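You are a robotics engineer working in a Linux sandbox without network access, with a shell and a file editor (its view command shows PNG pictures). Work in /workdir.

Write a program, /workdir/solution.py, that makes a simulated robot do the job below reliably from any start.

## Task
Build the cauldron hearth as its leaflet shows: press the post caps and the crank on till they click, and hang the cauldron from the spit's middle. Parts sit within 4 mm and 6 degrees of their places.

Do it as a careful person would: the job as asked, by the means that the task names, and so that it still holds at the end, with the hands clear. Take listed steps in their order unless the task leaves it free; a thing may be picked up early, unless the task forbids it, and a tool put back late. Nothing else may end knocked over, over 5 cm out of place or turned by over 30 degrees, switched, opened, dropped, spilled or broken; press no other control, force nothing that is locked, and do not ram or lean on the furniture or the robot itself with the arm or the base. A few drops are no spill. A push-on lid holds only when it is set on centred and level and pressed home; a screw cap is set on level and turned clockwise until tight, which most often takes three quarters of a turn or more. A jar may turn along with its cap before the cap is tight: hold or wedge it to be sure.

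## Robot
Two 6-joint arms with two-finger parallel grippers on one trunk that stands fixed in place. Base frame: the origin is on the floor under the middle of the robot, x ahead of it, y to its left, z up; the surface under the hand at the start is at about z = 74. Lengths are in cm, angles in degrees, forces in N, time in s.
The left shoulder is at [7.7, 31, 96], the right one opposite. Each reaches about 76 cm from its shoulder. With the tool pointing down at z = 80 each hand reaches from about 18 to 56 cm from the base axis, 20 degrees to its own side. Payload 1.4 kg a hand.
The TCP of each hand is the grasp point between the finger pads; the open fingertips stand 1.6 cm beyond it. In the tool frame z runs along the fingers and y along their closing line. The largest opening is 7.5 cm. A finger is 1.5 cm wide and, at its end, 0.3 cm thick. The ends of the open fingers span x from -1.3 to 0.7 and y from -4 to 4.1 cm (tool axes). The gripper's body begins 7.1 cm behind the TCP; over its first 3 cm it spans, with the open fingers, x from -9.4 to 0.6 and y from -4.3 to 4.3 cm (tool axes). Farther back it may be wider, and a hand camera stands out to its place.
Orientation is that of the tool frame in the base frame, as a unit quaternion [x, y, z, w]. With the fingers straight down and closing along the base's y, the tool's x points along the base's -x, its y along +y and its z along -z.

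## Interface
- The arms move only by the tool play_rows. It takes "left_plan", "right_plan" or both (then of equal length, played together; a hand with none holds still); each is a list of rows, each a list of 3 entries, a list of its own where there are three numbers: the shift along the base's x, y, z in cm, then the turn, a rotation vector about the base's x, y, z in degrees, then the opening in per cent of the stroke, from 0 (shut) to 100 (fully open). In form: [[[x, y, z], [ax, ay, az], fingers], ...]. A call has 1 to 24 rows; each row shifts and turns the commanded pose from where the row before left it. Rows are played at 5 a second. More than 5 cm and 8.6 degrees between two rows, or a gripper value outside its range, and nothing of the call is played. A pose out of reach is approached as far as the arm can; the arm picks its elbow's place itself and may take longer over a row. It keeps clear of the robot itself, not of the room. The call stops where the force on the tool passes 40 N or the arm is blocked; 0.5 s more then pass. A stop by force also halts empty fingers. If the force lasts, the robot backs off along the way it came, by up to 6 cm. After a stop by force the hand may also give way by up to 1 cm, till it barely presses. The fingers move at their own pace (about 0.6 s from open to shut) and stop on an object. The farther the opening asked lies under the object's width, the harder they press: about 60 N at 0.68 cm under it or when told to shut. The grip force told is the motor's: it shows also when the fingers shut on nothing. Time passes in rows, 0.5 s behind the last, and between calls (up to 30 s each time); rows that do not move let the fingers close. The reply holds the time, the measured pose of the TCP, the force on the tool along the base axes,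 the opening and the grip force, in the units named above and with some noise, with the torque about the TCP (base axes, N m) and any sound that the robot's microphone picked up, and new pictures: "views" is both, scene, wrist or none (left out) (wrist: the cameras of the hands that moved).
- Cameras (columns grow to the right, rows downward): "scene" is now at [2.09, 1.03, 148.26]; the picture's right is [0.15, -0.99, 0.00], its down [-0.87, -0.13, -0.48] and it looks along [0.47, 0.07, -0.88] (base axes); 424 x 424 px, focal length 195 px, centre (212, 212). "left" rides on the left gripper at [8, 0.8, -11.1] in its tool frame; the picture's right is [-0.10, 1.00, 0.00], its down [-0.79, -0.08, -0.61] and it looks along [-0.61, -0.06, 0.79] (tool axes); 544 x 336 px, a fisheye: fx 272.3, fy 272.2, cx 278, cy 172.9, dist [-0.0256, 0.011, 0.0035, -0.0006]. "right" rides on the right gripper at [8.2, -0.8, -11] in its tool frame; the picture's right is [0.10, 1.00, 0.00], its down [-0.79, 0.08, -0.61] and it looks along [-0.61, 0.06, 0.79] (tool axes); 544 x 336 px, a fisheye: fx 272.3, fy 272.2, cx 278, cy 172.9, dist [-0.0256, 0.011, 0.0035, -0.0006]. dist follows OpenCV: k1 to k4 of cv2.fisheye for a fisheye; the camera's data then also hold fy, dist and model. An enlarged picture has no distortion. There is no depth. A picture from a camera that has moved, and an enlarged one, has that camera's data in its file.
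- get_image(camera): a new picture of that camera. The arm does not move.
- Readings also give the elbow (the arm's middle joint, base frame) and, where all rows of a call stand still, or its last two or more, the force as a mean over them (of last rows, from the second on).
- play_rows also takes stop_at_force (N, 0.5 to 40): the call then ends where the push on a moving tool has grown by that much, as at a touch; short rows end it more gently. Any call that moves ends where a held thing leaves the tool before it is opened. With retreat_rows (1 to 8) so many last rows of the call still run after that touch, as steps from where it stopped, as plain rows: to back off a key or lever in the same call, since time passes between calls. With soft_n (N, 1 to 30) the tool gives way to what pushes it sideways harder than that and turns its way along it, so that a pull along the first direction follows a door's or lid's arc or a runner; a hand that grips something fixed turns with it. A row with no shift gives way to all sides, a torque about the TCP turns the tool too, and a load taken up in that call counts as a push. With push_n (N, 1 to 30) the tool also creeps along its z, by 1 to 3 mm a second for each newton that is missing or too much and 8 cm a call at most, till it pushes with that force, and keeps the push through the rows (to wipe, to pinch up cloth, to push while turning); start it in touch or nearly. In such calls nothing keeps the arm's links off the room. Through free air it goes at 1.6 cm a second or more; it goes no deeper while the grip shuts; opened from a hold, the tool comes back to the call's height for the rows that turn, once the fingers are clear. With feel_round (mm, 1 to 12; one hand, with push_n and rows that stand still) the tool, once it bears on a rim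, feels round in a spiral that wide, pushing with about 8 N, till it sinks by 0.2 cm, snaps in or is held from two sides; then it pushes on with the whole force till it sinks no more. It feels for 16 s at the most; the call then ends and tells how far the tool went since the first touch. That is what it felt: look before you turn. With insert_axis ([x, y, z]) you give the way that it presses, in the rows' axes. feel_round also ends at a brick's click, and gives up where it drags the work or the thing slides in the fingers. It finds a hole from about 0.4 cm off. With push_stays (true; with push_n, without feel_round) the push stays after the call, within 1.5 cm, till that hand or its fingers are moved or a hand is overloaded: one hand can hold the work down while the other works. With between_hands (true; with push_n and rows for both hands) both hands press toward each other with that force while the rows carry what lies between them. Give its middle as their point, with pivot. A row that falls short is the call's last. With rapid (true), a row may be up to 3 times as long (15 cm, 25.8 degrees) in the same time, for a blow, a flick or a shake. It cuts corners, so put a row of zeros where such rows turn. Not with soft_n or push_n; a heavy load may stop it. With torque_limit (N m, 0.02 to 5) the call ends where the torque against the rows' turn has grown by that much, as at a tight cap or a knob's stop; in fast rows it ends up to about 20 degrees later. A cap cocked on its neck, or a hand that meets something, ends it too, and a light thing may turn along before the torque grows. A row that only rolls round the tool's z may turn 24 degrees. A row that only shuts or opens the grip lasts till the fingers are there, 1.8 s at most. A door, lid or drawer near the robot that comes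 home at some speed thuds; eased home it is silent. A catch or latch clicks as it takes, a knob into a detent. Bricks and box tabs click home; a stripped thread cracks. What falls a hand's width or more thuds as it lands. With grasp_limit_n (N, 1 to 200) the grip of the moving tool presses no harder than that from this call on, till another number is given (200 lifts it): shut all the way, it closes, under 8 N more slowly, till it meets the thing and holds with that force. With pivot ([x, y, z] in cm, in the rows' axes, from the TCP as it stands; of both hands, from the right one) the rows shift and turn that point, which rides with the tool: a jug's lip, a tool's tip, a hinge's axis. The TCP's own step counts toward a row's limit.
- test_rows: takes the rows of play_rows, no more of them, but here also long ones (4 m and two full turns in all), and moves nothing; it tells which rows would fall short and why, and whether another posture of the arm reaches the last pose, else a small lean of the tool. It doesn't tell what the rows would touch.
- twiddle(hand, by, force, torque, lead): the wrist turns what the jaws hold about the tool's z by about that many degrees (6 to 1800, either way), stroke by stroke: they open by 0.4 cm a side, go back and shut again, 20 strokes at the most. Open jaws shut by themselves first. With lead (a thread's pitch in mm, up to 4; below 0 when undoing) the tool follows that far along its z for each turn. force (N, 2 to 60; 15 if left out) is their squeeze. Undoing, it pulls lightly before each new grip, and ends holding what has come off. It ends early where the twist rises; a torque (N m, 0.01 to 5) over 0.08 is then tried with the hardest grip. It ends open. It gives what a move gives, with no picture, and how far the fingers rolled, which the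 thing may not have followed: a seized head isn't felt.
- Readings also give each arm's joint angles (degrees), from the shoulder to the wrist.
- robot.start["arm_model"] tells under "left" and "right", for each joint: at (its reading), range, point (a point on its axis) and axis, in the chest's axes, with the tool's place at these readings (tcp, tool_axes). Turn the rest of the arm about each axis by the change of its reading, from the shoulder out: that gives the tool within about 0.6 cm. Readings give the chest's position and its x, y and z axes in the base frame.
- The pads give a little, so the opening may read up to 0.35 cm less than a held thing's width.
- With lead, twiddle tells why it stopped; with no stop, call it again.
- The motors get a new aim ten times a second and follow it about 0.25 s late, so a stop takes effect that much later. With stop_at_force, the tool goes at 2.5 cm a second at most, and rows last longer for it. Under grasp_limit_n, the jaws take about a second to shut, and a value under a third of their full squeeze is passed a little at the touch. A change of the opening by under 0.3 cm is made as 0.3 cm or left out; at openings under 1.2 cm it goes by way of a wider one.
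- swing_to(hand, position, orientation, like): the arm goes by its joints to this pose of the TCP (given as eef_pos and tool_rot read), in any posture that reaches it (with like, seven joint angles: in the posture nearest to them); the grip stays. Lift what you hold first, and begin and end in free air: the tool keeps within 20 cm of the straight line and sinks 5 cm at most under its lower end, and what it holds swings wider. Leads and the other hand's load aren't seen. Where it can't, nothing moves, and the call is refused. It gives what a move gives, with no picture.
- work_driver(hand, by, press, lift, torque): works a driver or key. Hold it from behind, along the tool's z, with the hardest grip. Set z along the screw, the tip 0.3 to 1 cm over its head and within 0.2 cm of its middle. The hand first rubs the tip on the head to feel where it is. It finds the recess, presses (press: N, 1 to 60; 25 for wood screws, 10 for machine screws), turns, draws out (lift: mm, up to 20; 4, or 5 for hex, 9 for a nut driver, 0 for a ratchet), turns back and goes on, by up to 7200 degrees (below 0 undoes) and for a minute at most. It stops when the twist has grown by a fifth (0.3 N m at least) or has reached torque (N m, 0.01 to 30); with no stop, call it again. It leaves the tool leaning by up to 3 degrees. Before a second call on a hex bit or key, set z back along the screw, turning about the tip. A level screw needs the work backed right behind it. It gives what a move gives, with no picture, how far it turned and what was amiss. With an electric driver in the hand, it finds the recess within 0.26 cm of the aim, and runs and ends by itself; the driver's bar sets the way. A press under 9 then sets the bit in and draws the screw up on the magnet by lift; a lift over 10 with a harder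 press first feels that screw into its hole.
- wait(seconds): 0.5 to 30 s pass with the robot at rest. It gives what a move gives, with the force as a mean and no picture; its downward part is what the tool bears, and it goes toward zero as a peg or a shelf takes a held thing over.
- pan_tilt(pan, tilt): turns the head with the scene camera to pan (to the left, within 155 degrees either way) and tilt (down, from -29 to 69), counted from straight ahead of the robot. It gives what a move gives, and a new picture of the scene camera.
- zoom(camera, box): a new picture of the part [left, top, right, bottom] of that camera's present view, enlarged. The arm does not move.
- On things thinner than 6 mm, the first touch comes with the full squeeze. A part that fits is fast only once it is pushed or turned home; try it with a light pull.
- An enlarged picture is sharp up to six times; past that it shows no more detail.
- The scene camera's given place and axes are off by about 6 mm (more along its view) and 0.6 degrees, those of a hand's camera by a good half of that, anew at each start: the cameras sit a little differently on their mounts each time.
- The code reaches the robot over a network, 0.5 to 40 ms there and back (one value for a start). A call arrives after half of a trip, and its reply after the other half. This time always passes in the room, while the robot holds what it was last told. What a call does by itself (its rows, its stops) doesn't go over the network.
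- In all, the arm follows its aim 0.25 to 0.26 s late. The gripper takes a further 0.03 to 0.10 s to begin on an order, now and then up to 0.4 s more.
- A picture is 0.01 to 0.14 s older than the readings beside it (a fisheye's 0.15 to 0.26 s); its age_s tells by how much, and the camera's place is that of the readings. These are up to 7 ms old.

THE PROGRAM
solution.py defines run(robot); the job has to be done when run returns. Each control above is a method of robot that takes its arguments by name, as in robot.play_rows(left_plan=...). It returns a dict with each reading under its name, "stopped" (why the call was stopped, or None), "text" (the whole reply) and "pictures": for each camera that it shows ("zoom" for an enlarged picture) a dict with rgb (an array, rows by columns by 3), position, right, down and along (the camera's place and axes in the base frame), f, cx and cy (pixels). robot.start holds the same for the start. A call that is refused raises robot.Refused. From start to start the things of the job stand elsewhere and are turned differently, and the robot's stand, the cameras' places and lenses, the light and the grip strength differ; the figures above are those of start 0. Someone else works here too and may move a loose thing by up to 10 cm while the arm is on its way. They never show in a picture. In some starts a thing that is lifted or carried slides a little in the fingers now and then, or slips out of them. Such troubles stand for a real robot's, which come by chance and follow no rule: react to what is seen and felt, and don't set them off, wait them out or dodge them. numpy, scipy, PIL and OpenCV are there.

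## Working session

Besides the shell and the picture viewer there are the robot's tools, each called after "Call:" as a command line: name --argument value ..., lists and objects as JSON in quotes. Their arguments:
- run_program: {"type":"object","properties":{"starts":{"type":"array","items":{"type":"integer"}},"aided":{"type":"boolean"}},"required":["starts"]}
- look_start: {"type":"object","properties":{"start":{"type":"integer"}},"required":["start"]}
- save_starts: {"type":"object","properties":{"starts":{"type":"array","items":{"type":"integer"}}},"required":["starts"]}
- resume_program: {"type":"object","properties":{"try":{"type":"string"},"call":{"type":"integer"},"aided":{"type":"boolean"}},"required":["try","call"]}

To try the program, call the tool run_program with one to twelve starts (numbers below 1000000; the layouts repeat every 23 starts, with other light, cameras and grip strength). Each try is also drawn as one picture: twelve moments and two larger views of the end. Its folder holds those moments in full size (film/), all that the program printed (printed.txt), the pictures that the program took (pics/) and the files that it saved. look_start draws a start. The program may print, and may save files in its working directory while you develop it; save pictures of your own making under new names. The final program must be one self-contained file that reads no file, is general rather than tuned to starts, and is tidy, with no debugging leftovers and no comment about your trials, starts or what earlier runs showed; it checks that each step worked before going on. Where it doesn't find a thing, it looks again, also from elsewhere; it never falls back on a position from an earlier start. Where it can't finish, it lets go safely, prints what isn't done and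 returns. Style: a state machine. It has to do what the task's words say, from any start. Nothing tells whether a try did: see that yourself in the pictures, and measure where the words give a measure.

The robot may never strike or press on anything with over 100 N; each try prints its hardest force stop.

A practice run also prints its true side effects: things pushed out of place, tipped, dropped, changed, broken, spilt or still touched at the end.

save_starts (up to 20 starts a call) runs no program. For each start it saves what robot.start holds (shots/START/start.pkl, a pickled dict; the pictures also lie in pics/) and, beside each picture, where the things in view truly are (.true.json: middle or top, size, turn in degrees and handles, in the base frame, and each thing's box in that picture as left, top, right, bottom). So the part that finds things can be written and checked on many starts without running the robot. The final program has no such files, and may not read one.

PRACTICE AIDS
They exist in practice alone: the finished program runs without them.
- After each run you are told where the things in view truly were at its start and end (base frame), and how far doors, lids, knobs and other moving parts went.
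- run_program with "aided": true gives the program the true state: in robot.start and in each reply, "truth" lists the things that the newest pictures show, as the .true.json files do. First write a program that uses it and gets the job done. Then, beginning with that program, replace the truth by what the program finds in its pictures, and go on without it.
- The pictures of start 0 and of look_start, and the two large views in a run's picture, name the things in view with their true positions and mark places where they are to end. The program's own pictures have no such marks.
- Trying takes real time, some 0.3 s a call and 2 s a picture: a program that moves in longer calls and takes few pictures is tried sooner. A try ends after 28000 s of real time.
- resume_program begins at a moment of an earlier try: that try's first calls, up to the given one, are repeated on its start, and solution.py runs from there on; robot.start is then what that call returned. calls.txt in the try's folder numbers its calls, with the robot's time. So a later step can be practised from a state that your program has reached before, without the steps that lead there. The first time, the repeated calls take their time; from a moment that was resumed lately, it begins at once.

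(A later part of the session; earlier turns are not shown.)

```bash
cd /workdir && cat src/55_grips.py src/68_plan.py
```

```text
# ---------------------------------------------------------------- choosing grips

# How much wider than a part the fingers stand to take it and to let it go.
TAKE_SLACK, LEAVE_SLACK = 1.4, 0.7
RESCUE_COST, PASSING_COST, SET_DOWN_COST = 7.0, 10.0, 22.0


class Grips:
    """Ways to hold a part: for each the tool's pose in the part's frame, once for every twin of the part."""

    def __init__(self, kind, poses, widths, drawbacks):
        self.kind, self.widths, self.drawbacks = kind, widths, drawbacks
        self.poses = pose(kind.twins) @ poses[:, None]
        self.tree = cKDTree(kind.shape.dots)
        self.stand_offs = np.full(len(poses), 3.0)
        near = np.arange(len(poses))
        while len(near):
            T = poses[near] @ pose(p=np.outer(self.stand_offs[near], -EZ))
            near = near[np.minimum(self.room(T, widths[near] + TAKE_SLACK), self.room(T, widths[near] / 2)) < 1.2]
            self.stand_offs[near] += 1.5

    def room(self, T, opening):
        return clearance(self.tree, hand_centres(T, opening), BALLS[:, 3], 1.3)

    def workable(self):
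        """Those in which the hand meets the part with its pads only, and can be drawn off it."""
        keep = np.flatnonzero(self.stand_offs < 11)
        for back in (0, 0.7, 1.5, 3, 5):
            keep = keep[self.room(self.poses[keep, 0] @ shift(0, 0, -back), self.widths[keep] + 0.5) > 0.15]
        return Grips(self.kind, self.poses[keep, 0], self.widths[keep], self.drawbacks[keep])

    @cached_property
    def lay_costs(self):
        """What speaks against each grip for laying the part down: the hand has to come from above and clear the ground."""
        ups, poses = self.kind.ups.T, self.poses[:, 0]
        lowest = (hand_centres(poses, self.widths + LEAVE_SLACK) @ ups - BALLS[:, 3:4]).min(1)
        height = lowest - (self.kind.shape.points @ ups).min(0)
        steep = -poses[:, :3, 2] @ ups
        return np.where((height > 0.06) & (steep > 0.7), 5 * (1 - steep), np.inf).min(1)

    def costs(self, space, course, slack, watch=None):
        """What speaks against each grip on a part that rests at the first pose of a course and is carried along it.

        watch is a point that the camera should see well, the way that the part goes there, and the part's pose."""
        count = self.poses.shape[1]
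        poses = self.poses.reshape(-1, 4, 4)
        widths, stand_offs = np.repeat(self.widths, count), np.repeat(self.stand_offs, count)
        stages = [(course[0], 0, slack, 0.05), (course[0], 1, slack, 0.7), (course[0], 0.5, slack, 0.2),
                  (course[0], 0.2, slack, 0.1)] + [(T, 0, 0, 0.05) for T in course]
        cost, live = np.zeros(len(poses)), np.arange(len(poses))
        for T, back, extra, need in stages:
            hands = T @ poses[live] @ pose(p=np.outer(back * stand_offs[live], -EZ))
            cost[live] = np.maximum(cost[live], space.cost(hands, widths[live] + extra, need))
            live = live[np.isfinite(cost[live])]
        if watch is not None and len(live):
            point, way, T = watch
            cameras = T @ poses[live] @ space.arm.calibration.mount
            x, y, z = carry(inverse(cameras), point).T
            slant = np.degrees(np.arccos(unit(point - cameras[:, :3, 3]) @ way))
            cost[live] += np.minimum(((slant - 52) / 20) ** 2, 4) + np.linalg.norm([x, y, z], axis=0) / 8
            cost[live] += 6 * ((np.abs(y) > 0.52 * z) | (np.abs(x) > z))
            cost[live] += 3 * space.screened(cameras[:, :3, 3], point, 3.0)
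        return cost.reshape(-1, count)

    def hand(self, k, twin=0):
        """Points on the hand that has this grip, in the part's frame."""
        return ball_dots(hand_centres(self.poses[k, twin][None], self.widths[k] + LEAVE_SLACK)[0], BALLS[:, 3])


def sample(costs, n):
    """Up to n of the choices with a finite cost: all of the cheapest, ever fewer of the dearer ones."""
    order = np.argsort(costs)[:np.isfinite(costs).sum()]
    return order[np.unique(np.geomspace(1, len(order), n).astype(int)) - 1] if len(order) else order


class Handover:
    """The best way to pass a part from one hand to the other in the air; its cost is infinite if there is none.

    Each side comes as an arm, its grips, and what each of them costs before or after the passing."""

    def __init__(self, giver, gives, give_costs, taker, takes, take_costs):
        self.cost, self.giver, self.taker, self.takes = np.inf, giver, taker, takes
        self.give = self.offer = self.take = None
        rng, pairs = giver.world.rng, []
        best_gives, best_takes = sample(give_costs, 60), sample(take_costs, 60)
        if not len(best_gives) or not len(best_takes):
            return
        twins = np.arange(0, takes.poses.shape[1], 1 + takes.kind.round)
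        b, twin = (m.ravel() for m in np.meshgrid(best_takes, twins))
        for a in best_gives:
            tree, room = cKDTree(gives.hand(a)), np.full(len(b), 1.2)
            away = gives.poses[a, 0, :3, 2]
            for back, gone, slack in ((0, 0, TAKE_SLACK), (0, 0, 0), (1.5, 0, TAKE_SLACK), (4, 0, TAKE_SLACK),
                                      (0, 1.5, 0), (0, 4, 0)):
                live = room > 0.3
                T = shift(gone * away) @ takes.poses[b[live], twin[live]] @ shift(0, 0, -back)
                centres = hand_centres(T, takes.widths[b[live]] + slack)
                room[live] = np.minimum(room[live], clearance(tree, centres, BALLS[:, 3], 1.2))
            cost = give_costs[a] + take_costs[b] + 10 * np.exp(-np.abs(room) / 0.4)
            pairs += [(cost[i], a, b[i], twin[i]) for i in np.flatnonzero(room > 0.3)]
        spaces = [Space(arm, alone=True) for arm in (giver, taker)]
        offers = pose(np.array([aim(giver.side * rng.uniform(-130, 30), rng.uniform(-10, 100), rng.uniform(-70, 70))
                                for _ in range(2500)]), rng.uniform((28, -12, 88), (44, 12, 106), (2500, 3)))
        offer_costs = spaces[0].cost(offers, STROKE, 3.0) + spaces[0].cost(offers @ shift(0, 0, -6), STROKE, 2.0)
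        offers, offer_costs = offers[np.isfinite(offer_costs)], offer_costs[np.isfinite(offer_costs)]
        for cost, a, k, twin in sorted(pairs)[:400]:
            if cost + 1 > self.cost:
                break
            parts = offers @ inverse(gives.poses[a, 0])
            grasps = parts @ takes.poses[k, twin]
            ease = offer_costs + 4 * np.exp(-leeway(taker.chain.inverse(grasps)) / 7)
            ease += 2 * (1 - parts[:, 2, 2]) * takes.kind.stands
            for i in np.argsort(ease)[:4]:
                if ease[i] < 8 and cost + ease[i] < self.cost:
                    ease[i] += self.crowding(spaces[1], offers[i], grasps[i], parts[i], takes.stand_offs[k])
                    if cost + ease[i] < self.cost:
                        self.cost, self.give, self.offer, self.take = cost + ease[i], a, offers[i], (k, twin)

    def crowding(self, space, offer, grasp, part, stand_off):
        """What speaks against the taker's pose, given the table and the giver's arm."""
        shape = self.takes.kind.shape
        hands = np.array([grasp, grasp @ shift(0, 0, -stand_off - 1)])
        cost = space.cost(hands, STROKE, 2.5, carry(inverse(grasp) @ part, shape.dots[::20])).max()
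        if np.isinf(cost):
            return cost
        (ours, sizes), (theirs, _) = (arm_balls(arm.chain, arm.calibration.posture(T[None]))
                                      for arm, T in ((self.taker, grasp), (self.giver, offer)))
        for links, other_links, T in ((ours, theirs, offer), (theirs, ours, grasp)):
            tree = cKDTree(ball_dots(np.r_[other_links[0], hand_centres(T[None], STROKE)[0]], np.r_[sizes, BALLS[:, 3]]))
            cost += np.inf if clearance(tree, links, sizes, 3.0)[0] < 2.5 else 0
        return cost


# ---------------------------------------------------------------- plans

def pick_costs(arm, part, lenient=False, but=(), also=()):
    """What speaks against each grip and twin for lifting a part from where it lies."""
    grips, lift = part.kind.grips, [shift(0, 0, h) @ part.T for h in (0, 1.5, 3)]
    space = Space(arm, [part, *but], alone=True, lenient=lenient, also=also)
    return 2 * grips.costs(space, lift, TAKE_SLACK) + grips.drawbacks[:, None]


def plan_pick(arms, part, seat, barred, lenient):
    """The arm, the grip and its twin with which a part is best taken to its seat; None if there are none.

    On its way the part may be passed to the other hand, or set down and taken anew.
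    barred are the hand poses that have been tried in vain."""
    grips, picks, places, plans = part.kind.grips, {}, {}, []
    for arm in arms:
        picks[arm] = pick_costs(arm, part, lenient)
        if seat.has_entered(part):
            picks[arm] += 3 * max(seat.presses, 1) * seat.strain(arm, part.T @ grips.poses)
        for T in barred:
            picks[arm] += 6 * (np.abs(part.T @ grips.poses - T).max((2, 3)) < 0.6)
        places[arm] = seat.costs(grips, Space(arm, [part], alone=True, lenient=lenient))[0]
    anew = min(cost.min() for cost in places.values()) + SET_DOWN_COST * (1 + len(barred)) + grips.lay_costs
    for arm in arms:
        total = picks[arm].min(1) + np.minimum(places[arm], anew)
        plans.append((total.min(), arm, total.argmin()))
    for arm in arms:
        if picks[arm].min() + places[arm.other].min() + PASSING_COST < min(plan[0] for plan in plans):
            passing = Handover(arm, grips, picks[arm].min(1), arm.other, grips, places[arm.other] + grips.drawbacks)
            plans.append((passing.cost + PASSING_COST, arm, passing.give))
    cost, arm, k = min(plans, key=lambda plan: plan[0])
    return (arm, k, picks[arm][k].argmin()) if np.isfinite(cost) else None


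def cheapest(costs):
    """Of the costs that each arm has for each grip and twin: the least, and that arm, grip and twin."""
    arm = min(costs, key=lambda arm: costs[arm].min())
    return costs[arm].min(), (arm, *np.unravel_index(costs[arm].argmin(), costs[arm].shape))


def plan_removal(arms, part, lenient=False):
    """The cost of taking a part up to lay it elsewhere, and the arm, grip and twin for that."""
    return cheapest({arm: pick_costs(arm, part, lenient) + part.kind.grips.lay_costs[:, None] for arm in arms})


def plan_clearing(arms, part):
    """A loose part that keeps the hands from another one, and the arm, grip and twin to take it away with; or None."""
    tree, plans = cKDTree(carry(part.T, part.shape.dots)), [(np.inf, None)]
    for other in arms[0].world.parts:
        distance = tree.query(carry(other.T, other.shape.dots))[0].min()
        if other.found and other is not part and not other.seat and distance < 25:
            afterward = min(pick_costs(arm, part, but=[other]).min() for arm in arms)
            cost, plan = plan_removal(arms, other)
            plans.append((cost + min(afterward, SET_DOWN_COST + distance if distance < 8 else np.inf), (other, *plan)))
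    return min(plans, key=lambda plan: plan[0])[1]


def plan_rescue(arms, seats):
    """A loose part that the hearth would shut in before its turn, and the arm, grip and twin to move it with; or None."""
    for part in arms[0].world.parts:
        if part.found and not part.seat:
            built = next(seat for seat in seats if seat.kind is part.kind and not seat.part).yet_to_come()
            later = min(pick_costs(arm, part, True, also=built).min() for arm in arms)
            if later > RESCUE_COST:
                cost, plan = plan_removal(arms, part, True)
                if cost + RESCUE_COST < later:
                    return part, *plan
    return None


def plan_set_down(arm, seat, waiting):
    """The pose in which a hand best lays its part on the board, to be taken to a seat later; None if there is none.

    It leaves room for taking the waiting parts. One that is held badly is moved and turned as little as may be."""
    part, world, rng = arm.held, arm.world, arm.world.rng
    kind, held, now, space = part.kind, part.local, part.T[:3, :3], Space(arm, alone=True)
    levelled = turn_onto(now @ kind.ups[(kind.ups @ now[2]).argmax()], EZ) @ now
    R = [turn(EZ, rng.uniform(0, 360)) @ turn_onto(up, EZ) for up in rng.choice(kind.ups, 10000)]
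    R = np.array(R + [turn(EZ, rng.normal(0, 30)) @ U for U in (levelled, levelled, now) * 1000])
    spots = carry(world.slab.T, rng.uniform((-15, -30, 0), (9, 30, 0), (len(R), 3)))
    poses = pose(R, world.drop(kind, R, spots - R @ kind.shape.centre)[0])
    dots = carry(poses, kind.shape.dots[::len(kind.shape.dots) // 40])
    x, y, _ = np.moveaxis(carry(inverse(world.slab.T), dots), -1, 0)
    inside = np.min([np.minimum(v - low, high - v) for v, (low, high) in zip((x, y), BOARD_EDGES)], (0, 2))
    room = clearance(space.tree, dots, np.zeros(dots.shape[1]), 6.0)
    free = (inside > 1) & (room > 1.2) & (world.level(dots).max(1) < SLAB_TOP + BOARD_Z + 0.1)
    poses, hands = poses[free], poses[free] @ inverse(held)
    fall = np.maximum(-arm.aloft(hands), 0)
    hands[:, 2, 3] += fall
    cost = space.cost(hands, arm.width + LEAVE_SLACK, -0.1) - 0.5 * room[free] + 20 * fall * (1 + fall)
    cost += 2 * (carry(poses, kind.shape.centre)[:, 2] - SLAB_TOP)
    cost += 40 * ((poses[:, 2, :3] @ kind.ups.T).max(1) < 0.999) + 10 * kind.stands * (poses[:, 2, 2] < 0.9)
    cost += (0.2 if arm.holds_well() else 3) * np.array([np.dot(gap(T, arm.hand.T), (0.1, 0.02)) for T in hands])
    cost += space.cost(hands @ shift(0, 0, -arm.grip[1]), arm.width + LEAVE_SLACK, 0.7)
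    for other in waiting:
        cost -= 0.2 * np.minimum(np.linalg.norm(poses[:, :3, 3] - other.middle, axis=1), 25)
    choice = sample(cost, 24)
    places = {a: seat.costs(kind.grips, Space(a, [part], alone=True, lenient=True))[0] for a in (arm, arm.other)}
    arm.held = None
    for i in choice:
        part.T = poses[i]
        later = [(pick_costs(a, part, also=seat.yet_to_come()).min(1) + place).min() for a, place in places.items()]
        cost[i] += min(PASSING_COST + 20, *later)
        for other in waiting:
            cost[i] += min(SET_DOWN_COST, *(pick_costs(a, other).min() for a in places))
    arm.held, part.local = part, held
    return hands[choice[cost[choice].argmin()]] if len(choice) else None
```

```bash
cd /workdir && cat src/80_job.py
```

```text
# ---------------------------------------------------------------- the job

LEAN, MOST_SETBACKS, MOST_PRESSES = 14, 12, 7


class Job:
    """The state machine: each state is a method that returns the next one."""

    def __init__(self, robot):
        self.robot, self.world = robot, World(make_kinds())
        self.arms = [Arm(robot, self.world, name) for name in ("left", "right")]
        self.arms[0].other, self.arms[1].other = self.arms[::-1]
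        self.finder = Finder(robot, self.world, self.arms)
        self.seats = make_seats(self.world)
        self.seat, self.arm = self.seats[0], self.arms[0]
        self.part = self.anchor = self.passing = self.clearing = None
        self.barred, self.unheard, self.tries = [], [], 0

    def run(self, state):
        while state:
            try:
                state = state()
            except (Setback, self.robot.Refused, np.linalg.LinAlgError) as setback:
                print("setback:", setback)
                self.seat.setbacks += 1
                state = self.recover if self.seat.setbacks < MOST_SETBACKS + 4 else self.give_up

    # -- taking stock

    def survey(self):
        if not self.finder.survey():
            raise Setback("the slab isn't to be found")
        return self.calibrate

    def calibrate(self):
        for arm in self.arms:
            arm.other.park()
            if not arm.calibrate():
                raise Setback(f"the {arm.name} hand doesn't see the slab")
        self.finder.surveyed = True
        return self.inspect

    def inspect(self):
        loose = [part for part in self.world.parts if not part.sure]
        for part in sorted(loose, key=lambda p: (not p.found, p.middle[1])):
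            self.finder.find(part)
        return self.choose

    def spares(self):
        """The loose parts of the sort whose turn it is."""
        return [part for part in self.world.parts if part.kind is self.seat.kind and not part.seat]

    def choose(self):
        empty = [seat for seat in self.seats if not seat.part]
        if not empty:
            return self.plumb
        self.seat = empty[0]
        self.part = min(self.spares(), key=lambda p: (not p.found, np.linalg.norm(p.middle - self.seat.T[:3, 3])))
        wary = self.seat.setbacks % 4 == 3
        if not self.part.sure and not self.finder.find(self.part, np.inf if wary else GOOD_FIT):
            self.seat.setbacks += 2
            raise Setback(f"the {self.part.kind.name} isn't to be found")
        self.seat.clicked &= np.hypot(*self.seat.miss(self.part)[:2]) < 1.5
        placed = self.seat.clicked if self.seat.clicks else self.seat.holds(self.part)
        if placed:
            return self.check
        return self.look_ahead if isinstance(self.seat, PostSeat) and self.seat.adjustments < 4 else self.pick

    def look_ahead(self):
        """Before a post goes up, fetch what would then be out of reach behind it."""
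        self.clearing = plan_rescue(self.arms, self.seats)
        self.seat.adjustments += bool(self.clearing)
        return self.clear_away if self.clearing else self.pick

    # -- taking a part

    def close_in(self, arm, part, grips, k, twin):
        """Go to a part, watching it, and shut the fingers on it; gives the hand's pose in the part's frame."""
        grip, width, planned = grips.poses[k, twin], grips.widths[k], part.T
        arm.open(width + TAKE_SLACK)
        arm.travel(part.T @ grip @ shift(0, 0, -grips.stand_offs[k]))
        if not arm.sees([part], guesses=part.kind.spun(part.T)) or part.backing < 0.63:
            arm.sight([part], guesses=[shift(cm * arm.hand.T[:3, 1]) @ T for cm in (0, 0.55, -0.55)
                                       for T in part.kind.spun(part.T)])
        grip = inverse(part.T) @ part.kind.nearest(part.T, planned) @ grip
        outside = part.T @ grip @ shift(0, 0, -grips.stand_offs[k])
        try:
            arm.glide(outside, part.T @ grip @ shift(0, 0, -2))
            arm.sight([part])
            arm.settle(part.T @ grip @ shift(0, 0, -1.5), within=0.15)
            arm.settle(part.T @ grip, within=0.2, stop_at_force=10)
        finally:
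            arm.grip = (width, (inverse(outside) @ arm.hand.T)[2, 3])
        if not arm.shut():
            part.sure = False
            raise Setback(f"the fingers missed the {part.kind.name}")
        return grip

    def take(self, arm, grips, k, twin):
        """Grip the part; the fingers have drawn it into line with them."""
        part = self.part
        grip = self.close_in(arm, part, grips, k, twin)
        miss = twist(inverse(arm.hand.T) @ part.T @ grip, pose()) * (1, 0, 1, 0, 1, 0)
        if not arm.other.held:
            part.origin = part.local
        part.parent, part.local = arm.hand, nudge(pose(), miss) @ inverse(grip)
        part.doubt = about(spread((0.15, 0.08, 0.15), 2), part.local[:3, 3])
        arm.other.held, arm.held, self.arm, self.tries = None, part, arm, 0
        self.world.clicked = False

    def let_go(self, arm):
        """Open a hand that has closed in on something, and draw it back."""
        if arm.grip:
            width, stand_off = arm.grip
            arm.relax()
            if arm.held:
                arm.held.attach(self.world.slab)
                arm.held.doubt = spread(0.15, min(2.5, 8 / arm.held.shape.radius))
            arm.held = None
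            arm.open(max(width + LEAVE_SLACK, arm.width + 0.4))
            arm.grip = None
            arm.glide(arm.hand.T @ shift(0, 0, -stand_off), step=0.7)

    def lift(self, arm):
        """Raise the part that was just taken, or draw it out of its seat; one that is caught is left where it is."""
        start = arm.hand.T
        with suppress(Setback):
            arm.lead(self.seat.way_out(self.part) or [shift(0, 0, 3) @ self.part.T], step=0.6, stop_at_force=20)
        if arm.is_empty():
            raise Setback(f"the {self.part.kind.name} has slipped from the fingers")
        if gap(arm.hand.T, start)[0] < 1:
            self.let_go(arm)
            self.part.sure = False
            raise Setback(f"the {self.part.kind.name} doesn't come free")

    def pick(self):
        part, seat = self.part, self.seat
        plan = plan_pick(self.arms, part, seat, self.barred, False)
        if plan is None and all(np.isinf(pick_costs(arm, part).min()) for arm in self.arms):
            self.clearing = plan_clearing(self.arms, part)
            if self.clearing:
                seat.setbacks += 1
                return self.clear_away if seat.setbacks < MOST_SETBACKS else self.finish
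        plan = plan or plan_pick(self.arms, part, seat, self.barred, True)
        if plan is None:
            part.sure = False
            raise Setback(f"no grip suits the {part.kind.name}")
        arm, k, twin = plan
        arm.other.park()
        self.barred.append(part.T @ part.kind.grips.poses[k, twin])
        entered = seat.has_entered(part)
        self.take(arm, part.kind.grips, k, twin)
        if (entered or seat.has_entered(part)) and not isinstance(seat, HookSeat):
            return self.steady if isinstance(seat, CrankSeat) else self.push
        self.lift(arm)
        return self.carry

    def clear_away(self):
        """Take up a part that is in the way, or would be hard to get at later."""
        self.part, arm, k, twin = self.clearing
        if not self.part.sure:
            self.finder.find(self.part)
            return self.choose
        arm.other.park()
        self.take(arm, self.part.kind.grips, k, twin)
        self.tries = 2
        self.lift(arm)
        return self.set_down

    def present_grip(self):
        return Grips(self.part.kind, inverse(self.part.local)[None], np.array(self.arm.grip[:1]), np.zeros(1))

    def carry(self):
        arm, seat = self.arm, self.seat
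        arm.sight([self.part], guesses=self.part.kind.spun(self.part.T))
        if not arm.holds_well():
            self.tries += 2
            raise Setback(f"the {self.part.kind.name} is slipping from the fingers")
        grips = self.present_grip()
        (cost,), (turned,), (twin,) = seat.costs(grips, Space(arm, alone=True, lenient=True))
        if cost > PASSING_COST + 8:
            takes = self.part.kind.grips
            costs = seat.costs(takes, Space(arm.other, [self.part], alone=True))[0] + takes.drawbacks
            self.passing = Handover(arm, grips, np.zeros(1), arm.other, takes, costs)
            if self.passing.cost + PASSING_COST < cost:
                return self.hand_over
            if np.isinf(cost):
                seat.setbacks += 1
                return self.set_down
        seat.turn = turned
        arm.other.park()
        arm.travel(seat.course()[-1] @ grips.poses[0, twin])
        return {HookSeat: self.hang, CrankSeat: self.steady}.get(type(seat), self.insert)

    def hand_over(self):
        giver, passing = self.arm, self.passing
        giver.other.park()
        giver.travel(passing.offer)
        giver.sight([self.part])
        self.part.doubt = spread(0.3, 1.5)
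        self.take(giver.other, passing.takes, *passing.take)
        self.let_go(giver)
        giver.park()
        return self.carry

    def steady(self):
        """The free hand takes the spit by its knob, pointing along it as nearly as it can."""
        arm, (spit,), way = self.arm.other, self.seat.bases, self.seat.way
        grips = spit.kind.grips_at([((0, 0, 9.75), EY, 1.6, 0)])
        cost = grips.costs(Space(arm, [spit]), [spit.T], TAKE_SLACK) + grips.drawbacks[:, None]
        cost += 6 * (spit.T @ grips.poses)[..., :3, 2] @ way
        if np.isinf(cost.min()):
            raise Setback("the spit's knob is out of reach")
        self.close_in(arm, spit, grips, *np.unravel_index(cost.argmin(), cost.shape))
        self.anchor = arm.hand.T
        return self.push if self.seat.has_entered(self.part) else self.insert

    # -- putting it on

    def aim(self, short, low=None, back=0.0):
        """The hand's pose that has the part so far short of its seat, perhaps leaning toward low and set back."""
        T = self.part.kind.nearest(self.seat.short(short), self.part.T)
        if low is not None:
            tip = carry(T, self.seat.tip)
            T = pose(turn(np.cross(low, self.seat.way), LEAN), tip - back * low) @ shift(-tip) @ T
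        return T @ inverse(self.part.local)

    @property
    def tip(self):
        """The point of the part that meets the seat first, in the tool frame."""
        return carry(inverse(self.arm.hand.T) @ self.part.kind.nearest(self.part.T, self.seat.T), self.seat.tip)

    def left_to_go(self):
        return float(self.seat.miss(self.part)[0])

    def engaged(self):
        short, beside, _ = self.seat.miss(self.part)
        return short < self.seat.entry - 1.15 * self.seat.give and beside < 0.42

    def sight_seat(self):
        point, bases = self.seat.watch()[0], self.seat.bases
        near = [p for p in self.world.parts if p.seat and p not in bases and np.linalg.norm(p.middle - point) < 4]
        before = self.part.local
        self.arm.sight([self.part] + bases + near, point)
        if self.part.kind.apart(before, self.part.local) > 1.5:
            raise Setback(f"the {self.part.kind.name} has slid in the fingers")

    def lows(self):
        """The sides toward which the part can lean at the opening, the best first."""
        lows = self.seat.lows @ self.seat.T[:3, :3].T
        if not len(lows):
            return []
        hands = np.array([self.aim(self.seat.depth - 0.2, low) for low in lows])
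        cost = Space(self.arm, alone=True).cost(hands, self.arm.width, 0.3)
        cost -= 2 * np.abs(unit(lows) @ self.arm.hand.T[:3, 1])
        return [lows[i] for i in np.argsort(cost) if np.isfinite(cost[i])]

    def insert(self):
        """Find the opening; later attempts allow for the camera's having misjudged its distance."""
        arm, seat = self.arm, self.seat
        self.sight_seat()
        lows = self.lows()[:3] or [None]
        for attempt, depth_error in enumerate((0, 0, 0.15, -0.15, 0.3, -0.3, 0.45, -0.45)):
            low = lows[attempt % len(lows)]
            arm.glide(self.aim(seat.depth + 1.3, low, 1))
            sight_line = unit(seat.watch()[0] - carry(arm.hand.T, arm.calibration.mount[:3, 3]))
            aside = shift(depth_error * np.cross(seat.way, np.cross(sight_line, seat.way)))
            for short in (0.7, 0.4):
                self.sight_seat()
                arm.settle(aside @ self.aim(seat.depth + short, low, 1), self.tip, 0.06 if low is None else 0.1, seat.way)
            if low is None:
                self.slip_in(aside, 40 * attempt)
            else:
                self.lean_in(aside, low)
            if self.engaged():
                return self.push
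            arm.relax()
            arm.glide(shift(-seat.way) @ arm.hand.T)
            self.sight_seat()
        raise Setback(f"the {self.part.kind.name} doesn't go in")

    def slip_in(self, aside, phase):
        """Go straight in; if the part is held up, rub it to and fro."""
        arm, way = self.arm, self.seat.way
        inside = aside @ self.aim(max(self.seat.depth - 0.7, 0) - self.seat.give)
        arm.bear(self.tip, (inside, 0.5 * way, 5 + int(5 * self.seat.give)))
        sides = circle(2.0, 0, 5, phase=phase)[[0, 2, 4, 1, 3]] @ turn_onto(EZ, way).T
        for side in [0 * way, *sides]:
            if not self.engaged():
                arm.bear(self.tip, (inside, way + side, 2), (inside, way, 2))

    def lean_in(self, aside, low):
        """Dip the low edge into the opening, slide it up to the wall and stand the part upright."""
        arm, depth, way = self.arm, self.seat.depth, self.seat.way
        side, across = unit(low), unit(np.cross(way, low))
        dipped, leaning, upright, inside = aside @ [self.aim(depth, low, 1), self.aim(depth, low),
                                                    self.aim(depth - 0.3), self.aim(depth - 0.7)]
        arm.bear(self.tip, (dipped, 0, 2), (dipped, 2.5 * way, 2))
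        arm.bear(self.tip, *[(leaning, 2.5 * way + push * side + rub * across, 2)
                             for push, rub in ((1.5, 0), (2.5, 1), (3, -1), (3, 1), (3, -1), (3, 0))])
        arm.bear(self.tip, (upright, 3.5 * way + 1.5 * side, 8), (inside, 2.5 * way, 3))

    def push(self):
        """Take the part down to its seat."""
        arm, seat = self.arm, self.seat
        while self.left_to_go() > 0.6 - seat.give:
            before = self.left_to_go()
            arm.bear(self.tip, (self.aim(before - 0.5), 0.5 * seat.push * seat.way, 3))
            if before - self.left_to_go() < 0.15:
                break
        if not seat.give:
            arm.bear(self.tip, (self.aim(max(self.left_to_go() - 0.6, 0)), 0, 3))
            self.sight_seat()
            if seat.miss(self.part)[1] > 0.42:
                raise Setback(f"the {self.part.kind.name} has gone past its opening")
        if isinstance(seat, LogSeat):
            if self.left_to_go() > 0.45 and len(seat.below) == 1 and seat.adjustments < 3:
                return self.roll_aside
            arm.settle(self.aim(max(self.left_to_go(), 0.1)), self.tip, 0.08, seat.way)
            return self.release
        home = self.aim(max(self.left_to_go() - 0.6, -seat.give))
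        arm.bear(self.tip, (home, 0, 2), (home, seat.push * seat.way, 2))
        if (isinstance(seat, CrankSeat) or seat.give) and self.left_to_go() > 0.38 - seat.give / 2:
            raise Setback(f"the {self.part.kind.name} pushes the spit away")
        if seat.give:
            arm.bear(self.tip, (self.aim(min(self.left_to_go() + 0.5, max(self.left_to_go(), 0))), 0, 3))
        return self.press if seat.clicks else self.release

    def roll_aside(self):
        """The first log lies in the second one's way: roll it over to the pins, as if under a palm."""
        arm, seat = self.arm, self.seat
        seat.adjustments += 1
        over = shift(1.8 * (carry(seat.base.T, (*WOODPILE, seat.local[2, 3])) - seat.T[:3, 3]))
        arm.bear(self.tip, (over @ self.aim(1.3), seat.way, 8))
        arm.glide(over @ self.aim(seat.depth + 1), step=0.5)
        self.sight_seat()
        return self.insert

    def square_up(self):
        """Shut a hand gently on the ends of the logs, which lines them up in their place."""
        logs, T = [self.part, *self.seat.bases], self.seat.pile[0].T @ shift(0, -0.3, 0)
        T[:2, 3] = carry(self.world.slab.T, (*WOODPILE, 0))[:2]
        grips = self.part.kind.grips_at([((0, 0, 0), EZ, STROKE - TAKE_SLACK, 0)])
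        cost, (arm, k, twin) = cheapest({arm: grips.costs(Space(arm, logs, alone=True), [T], TAKE_SLACK)
                                         - 2 * (T @ grips.poses)[..., 2, 2] ** 2 for arm in self.arms})
        if np.isinf(cost):
            raise Setback("the logs can't be squared up")
        self.arm, T = arm, T @ grips.poses[k, twin]
        arm.other.park()
        arm.open(STROKE)
        arm.travel(T @ shift(0, 0, -5))
        arm.sight(logs)
        arm.grip = (STROKE - TAKE_SLACK, 5)
        arm.settle(T @ shift(0, 0, -2.5), within=0.15)
        arm.sight(logs)
        arm.settle(T, within=0.08, stop_at_force=10)
        arm.open(0, grasp_limit_n=10)
        arm.play([], 5)
        for log in logs:
            log.T = shift((T[:3, 3] - log.middle) @ T[:3, 1] * T[:3, 1]) @ log.T
        return self.release

    def press(self):
        """Push harder and harder till the part clicks, then ease off."""
        arm, seat = self.arm, self.seat
        share = 0.85 ** self.tries + 0.015 * seat.presses
        force, most = 2, min(share * arm.chain.strength(arm.q, seat.T[:3, 3], seat.way), HARDEST_PUSH)
        while force < most and not self.world.clicked:
            force = min(force + 2, most)
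            self.bear_on(force, force + 1)
        seat.presses += 1
        seat.clicked |= self.world.clicked
        for force in np.arange(force - 2, -3, -3):
            self.bear_on(max(force, 0), max(force - 1, 0))
        if not seat.clicked:
            self.sight_seat()
            if not seat.has_entered(self.part, 0.25):
                raise Setback(f"the {self.part.kind.name} hasn't gone on")
        return self.release

    def bear_on(self, force, against):
        """Push the part along its way; a hand on the spit's knob pushes against it."""
        arm, other, way = self.arm, self.arm.other, self.seat.way
        arm.bear(self.tip, (self.aim(self.left_to_go()), force * way, 2))
        if other.grip:
            yielded = way * (twist(other.hand.T, self.anchor)[:3] @ way)
            other.bear((0, 0, 0.6), (shift(yielded) @ self.anchor, -against * way - EZ, 2))

    def swing(self):
        """Turn the crank, which is on, till it hangs down."""
        arm, part, grips = self.arm, self.part, self.part.kind.grips
        space = Space(arm, [part])
        for share in (1, 0.5, 0.25):
            arc = self.seat.arc(part, share)
            cost = np.maximum(grips.costs(space, arc, TAKE_SLACK), grips.costs(space, arc[-1:], LEAVE_SLACK))[:, 0]
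            if np.isfinite(cost.min()):
                self.take(arm, grips, (cost + np.abs(grips.drawbacks - 1)).argmin(), 0)
                self.sight_seat()
                arm.lead(self.seat.arc(part, share)[1:], step=0.6)
                return self.release
        raise Setback("the crank can't be turned")

    def hang(self):
        """Let the cauldron down beside the spit, and bring its hook round it."""
        for k in range(len(self.seat.COURSE) - 2, -1, -1):
            self.arm.lead([self.seat.course()[k]], step=0.6, stop_at_force=12)
            self.sight_seat()
        self.arm.settle(self.seat.course()[0] @ inverse(self.part.local), self.tip, 0.1, self.seat.way)
        return self.release

    def release(self):
        self.let_go(self.arm)
        if self.arm.other.grip:
            self.let_go(self.arm.other)
            self.arm.other.park()
        return self.check

    def check(self):
        seat, part = self.seat, self.part
        near = np.linalg.norm(self.arm.hand.T[:3, 3] - part.middle) < 15
        if not self.finder.confirm(seat, part, 0.7 if seat.clicked else 0.3, self.arm if near else None):
            raise Setback(f"the {part.kind.name} doesn't sit right")
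        if seat.clicks and not seat.clicked:
            if seat.presses < MOST_PRESSES:
                raise Setback(f"the {part.kind.name} hasn't clicked")
            self.unheard.append(seat)
        seat.turn, seat.clicked = 0, seat.clicks
        if seat.awry(part) > 1 and seat.adjustments < 6:
            seat.adjustments += 1
            return self.swing if isinstance(seat, CrankSeat) else self.square_up
        seat.rest(part)
        seat.part, part.seat, self.barred = part, seat, []
        return self.choose

    # -- setbacks and the end

    def recover(self):
        """After a setback, get the hands free of the work and see what is left to go on with."""
        arm, part, seat = self.arm, self.part, self.seat
        self.tries += 1
        while arm.effort.any() or arm.other.effort.any():
            max(self.arms, key=lambda a: np.linalg.norm(a.effort)).relax(4)
        if arm.held:
            arm.play([], 3)
            if arm.is_empty():
                part.attach(self.world.slab)
                part.found = part.sure = False
                arm.held = None
        if arm.held and (seat.clicked or seat.clicks and self.world.clicked):
            seat.clicked = True
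            return self.release
        self.let_go(arm.other)
        if not arm.held:
            self.let_go(arm)
            if not self.finder.surveyed:
                return self.survey if seat.setbacks < 5 else self.finish
            self.gauge_posts()
            return self.choose if seat.setbacks < MOST_SETBACKS else self.finish
        arm.relax()
        if seat.way_out(part):
            arm.lead(seat.way_out(part), step=0.45, stop_at_force=15)
        return self.carry if self.tries < 2 and seat.setbacks < MOST_SETBACKS else self.set_down

    def set_down(self):
        """Lay the held part on a free spot, to take it anew or to leave it there."""
        arm, part = self.arm, self.part
        arm.sees([part])
        waiting = [p for p in self.spares() if p.found and p is not part]
        T = plan_set_down(arm, next(seat for seat in self.seats if seat.kind is part.kind and not seat.part), waiting)
        if T is None:
            raise Setback(f"there is no room to set the {part.kind.name} down")
        lying = T @ part.local
        arm.other.park()
        arm.travel(shift(0, 0, 3) @ T)
        if arm.sees([part]) and part.kind.apart(lying, T @ part.local) < 1.5:
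            T = lying @ inverse(part.local)
        T = shift(0, 0, -arm.aloft(T[None])[0]) @ T
        arm.glide(shift(0, 0, 0.5) @ T)
        arm.bear(carry(part.local, part.shape.centre), (T, -1.5 * EZ, 4))
        self.let_go(arm)
        part.found, part.sure = True, False
        return self.choose if self.seat.setbacks < MOST_SETBACKS else self.finish

    def gauge_posts(self):
        """See how the posts stand, and with them all that they bear."""
        for seat in self.seats:
            if seat.part and isinstance(seat, PostSeat):
                with suppress(Setback):
                    self.finder.gauge(seat)
            if seat.part:
                seat.rest(seat.part)

    def plumb(self):
        self.gauge_posts()
        for self.seat in self.seats:
            if isinstance(self.seat.base, PostSeat) and self.seat.base.slant and self.seat.adjustments < 3:
                return self.straighten
        return self.review

    def straighten(self):
        """Draw a post upright by its cap."""
        seat, cap, grips = self.seat, self.seat.part, self.seat.kind.grips
        self.part, seat.clicked = cap, True
        seat.adjustments += 1
        drawbacks = (grips.drawbacks + 20 * (np.abs(grips.poses[:, 0, 0, 1]) < 0.9))[:, None]
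        cost, (arm, k, twin) = cheapest({arm: grips.costs(Space(arm, [cap], alone=True), [cap.T], TAKE_SLACK) + drawbacks
                                         for arm in self.arms})
        if np.isfinite(cost):
            arm.other.park()
            self.take(arm, grips, k, twin)
            post, seat.base.slant = seat.base.part, 0.0
            post.T = post.kind.nearest(seat.base.T, post.T)
            arm.settle(self.aim(0), within=0.1, stop_at_force=10)
            self.let_go(arm)
        return self.plumb

    def review(self):
        """Look once more at every part that bears no other; one that has left its place has to be put on again."""
        bases = [base for seat in self.seats for base in seat.bases]
        for self.seat in self.seats:
            seat, part = self.seat, self.seat.part
            if part not in bases:
                seat.part = part.seat = None
                if not self.finder.confirm(seat, part, 0.7 if seat.clicked else 0.4):
                    raise Setback(f"the {part.kind.name} has left its place")
                if seat.awry(part) > 1.5:
                    raise Setback(f"the {part.kind.name} has come awry")
                seat.rest(part)
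                seat.part, part.seat = part, seat
        return self.finish

    def give_up(self):
        """Lower what a hand still holds till it touches something, and let go."""
        for arm in self.arms:
            with suppress(Setback):
                if arm.held:
                    T = arm.hand.T
                    arm.glide(shift(0, 0, -arm.aloft(T[None])[0]) @ T, step=0.4, stop_at_force=10)
            with suppress(Setback):
                self.let_go(arm)
        return self.finish

    def finish(self):
        for arm in self.arms:
            with suppress(Setback):
                arm.park()
        undone = [seat.kind.name for seat in self.seats if not seat.part]
        undone += [f"{seat.kind.name} (on, but no click heard)" for seat in self.unheard if seat.part]
        print("not done: " + ", ".join(undone) if undone else "the hearth is built")


def run(robot):
    job = Job(robot)
    job.run(job.survey)
```

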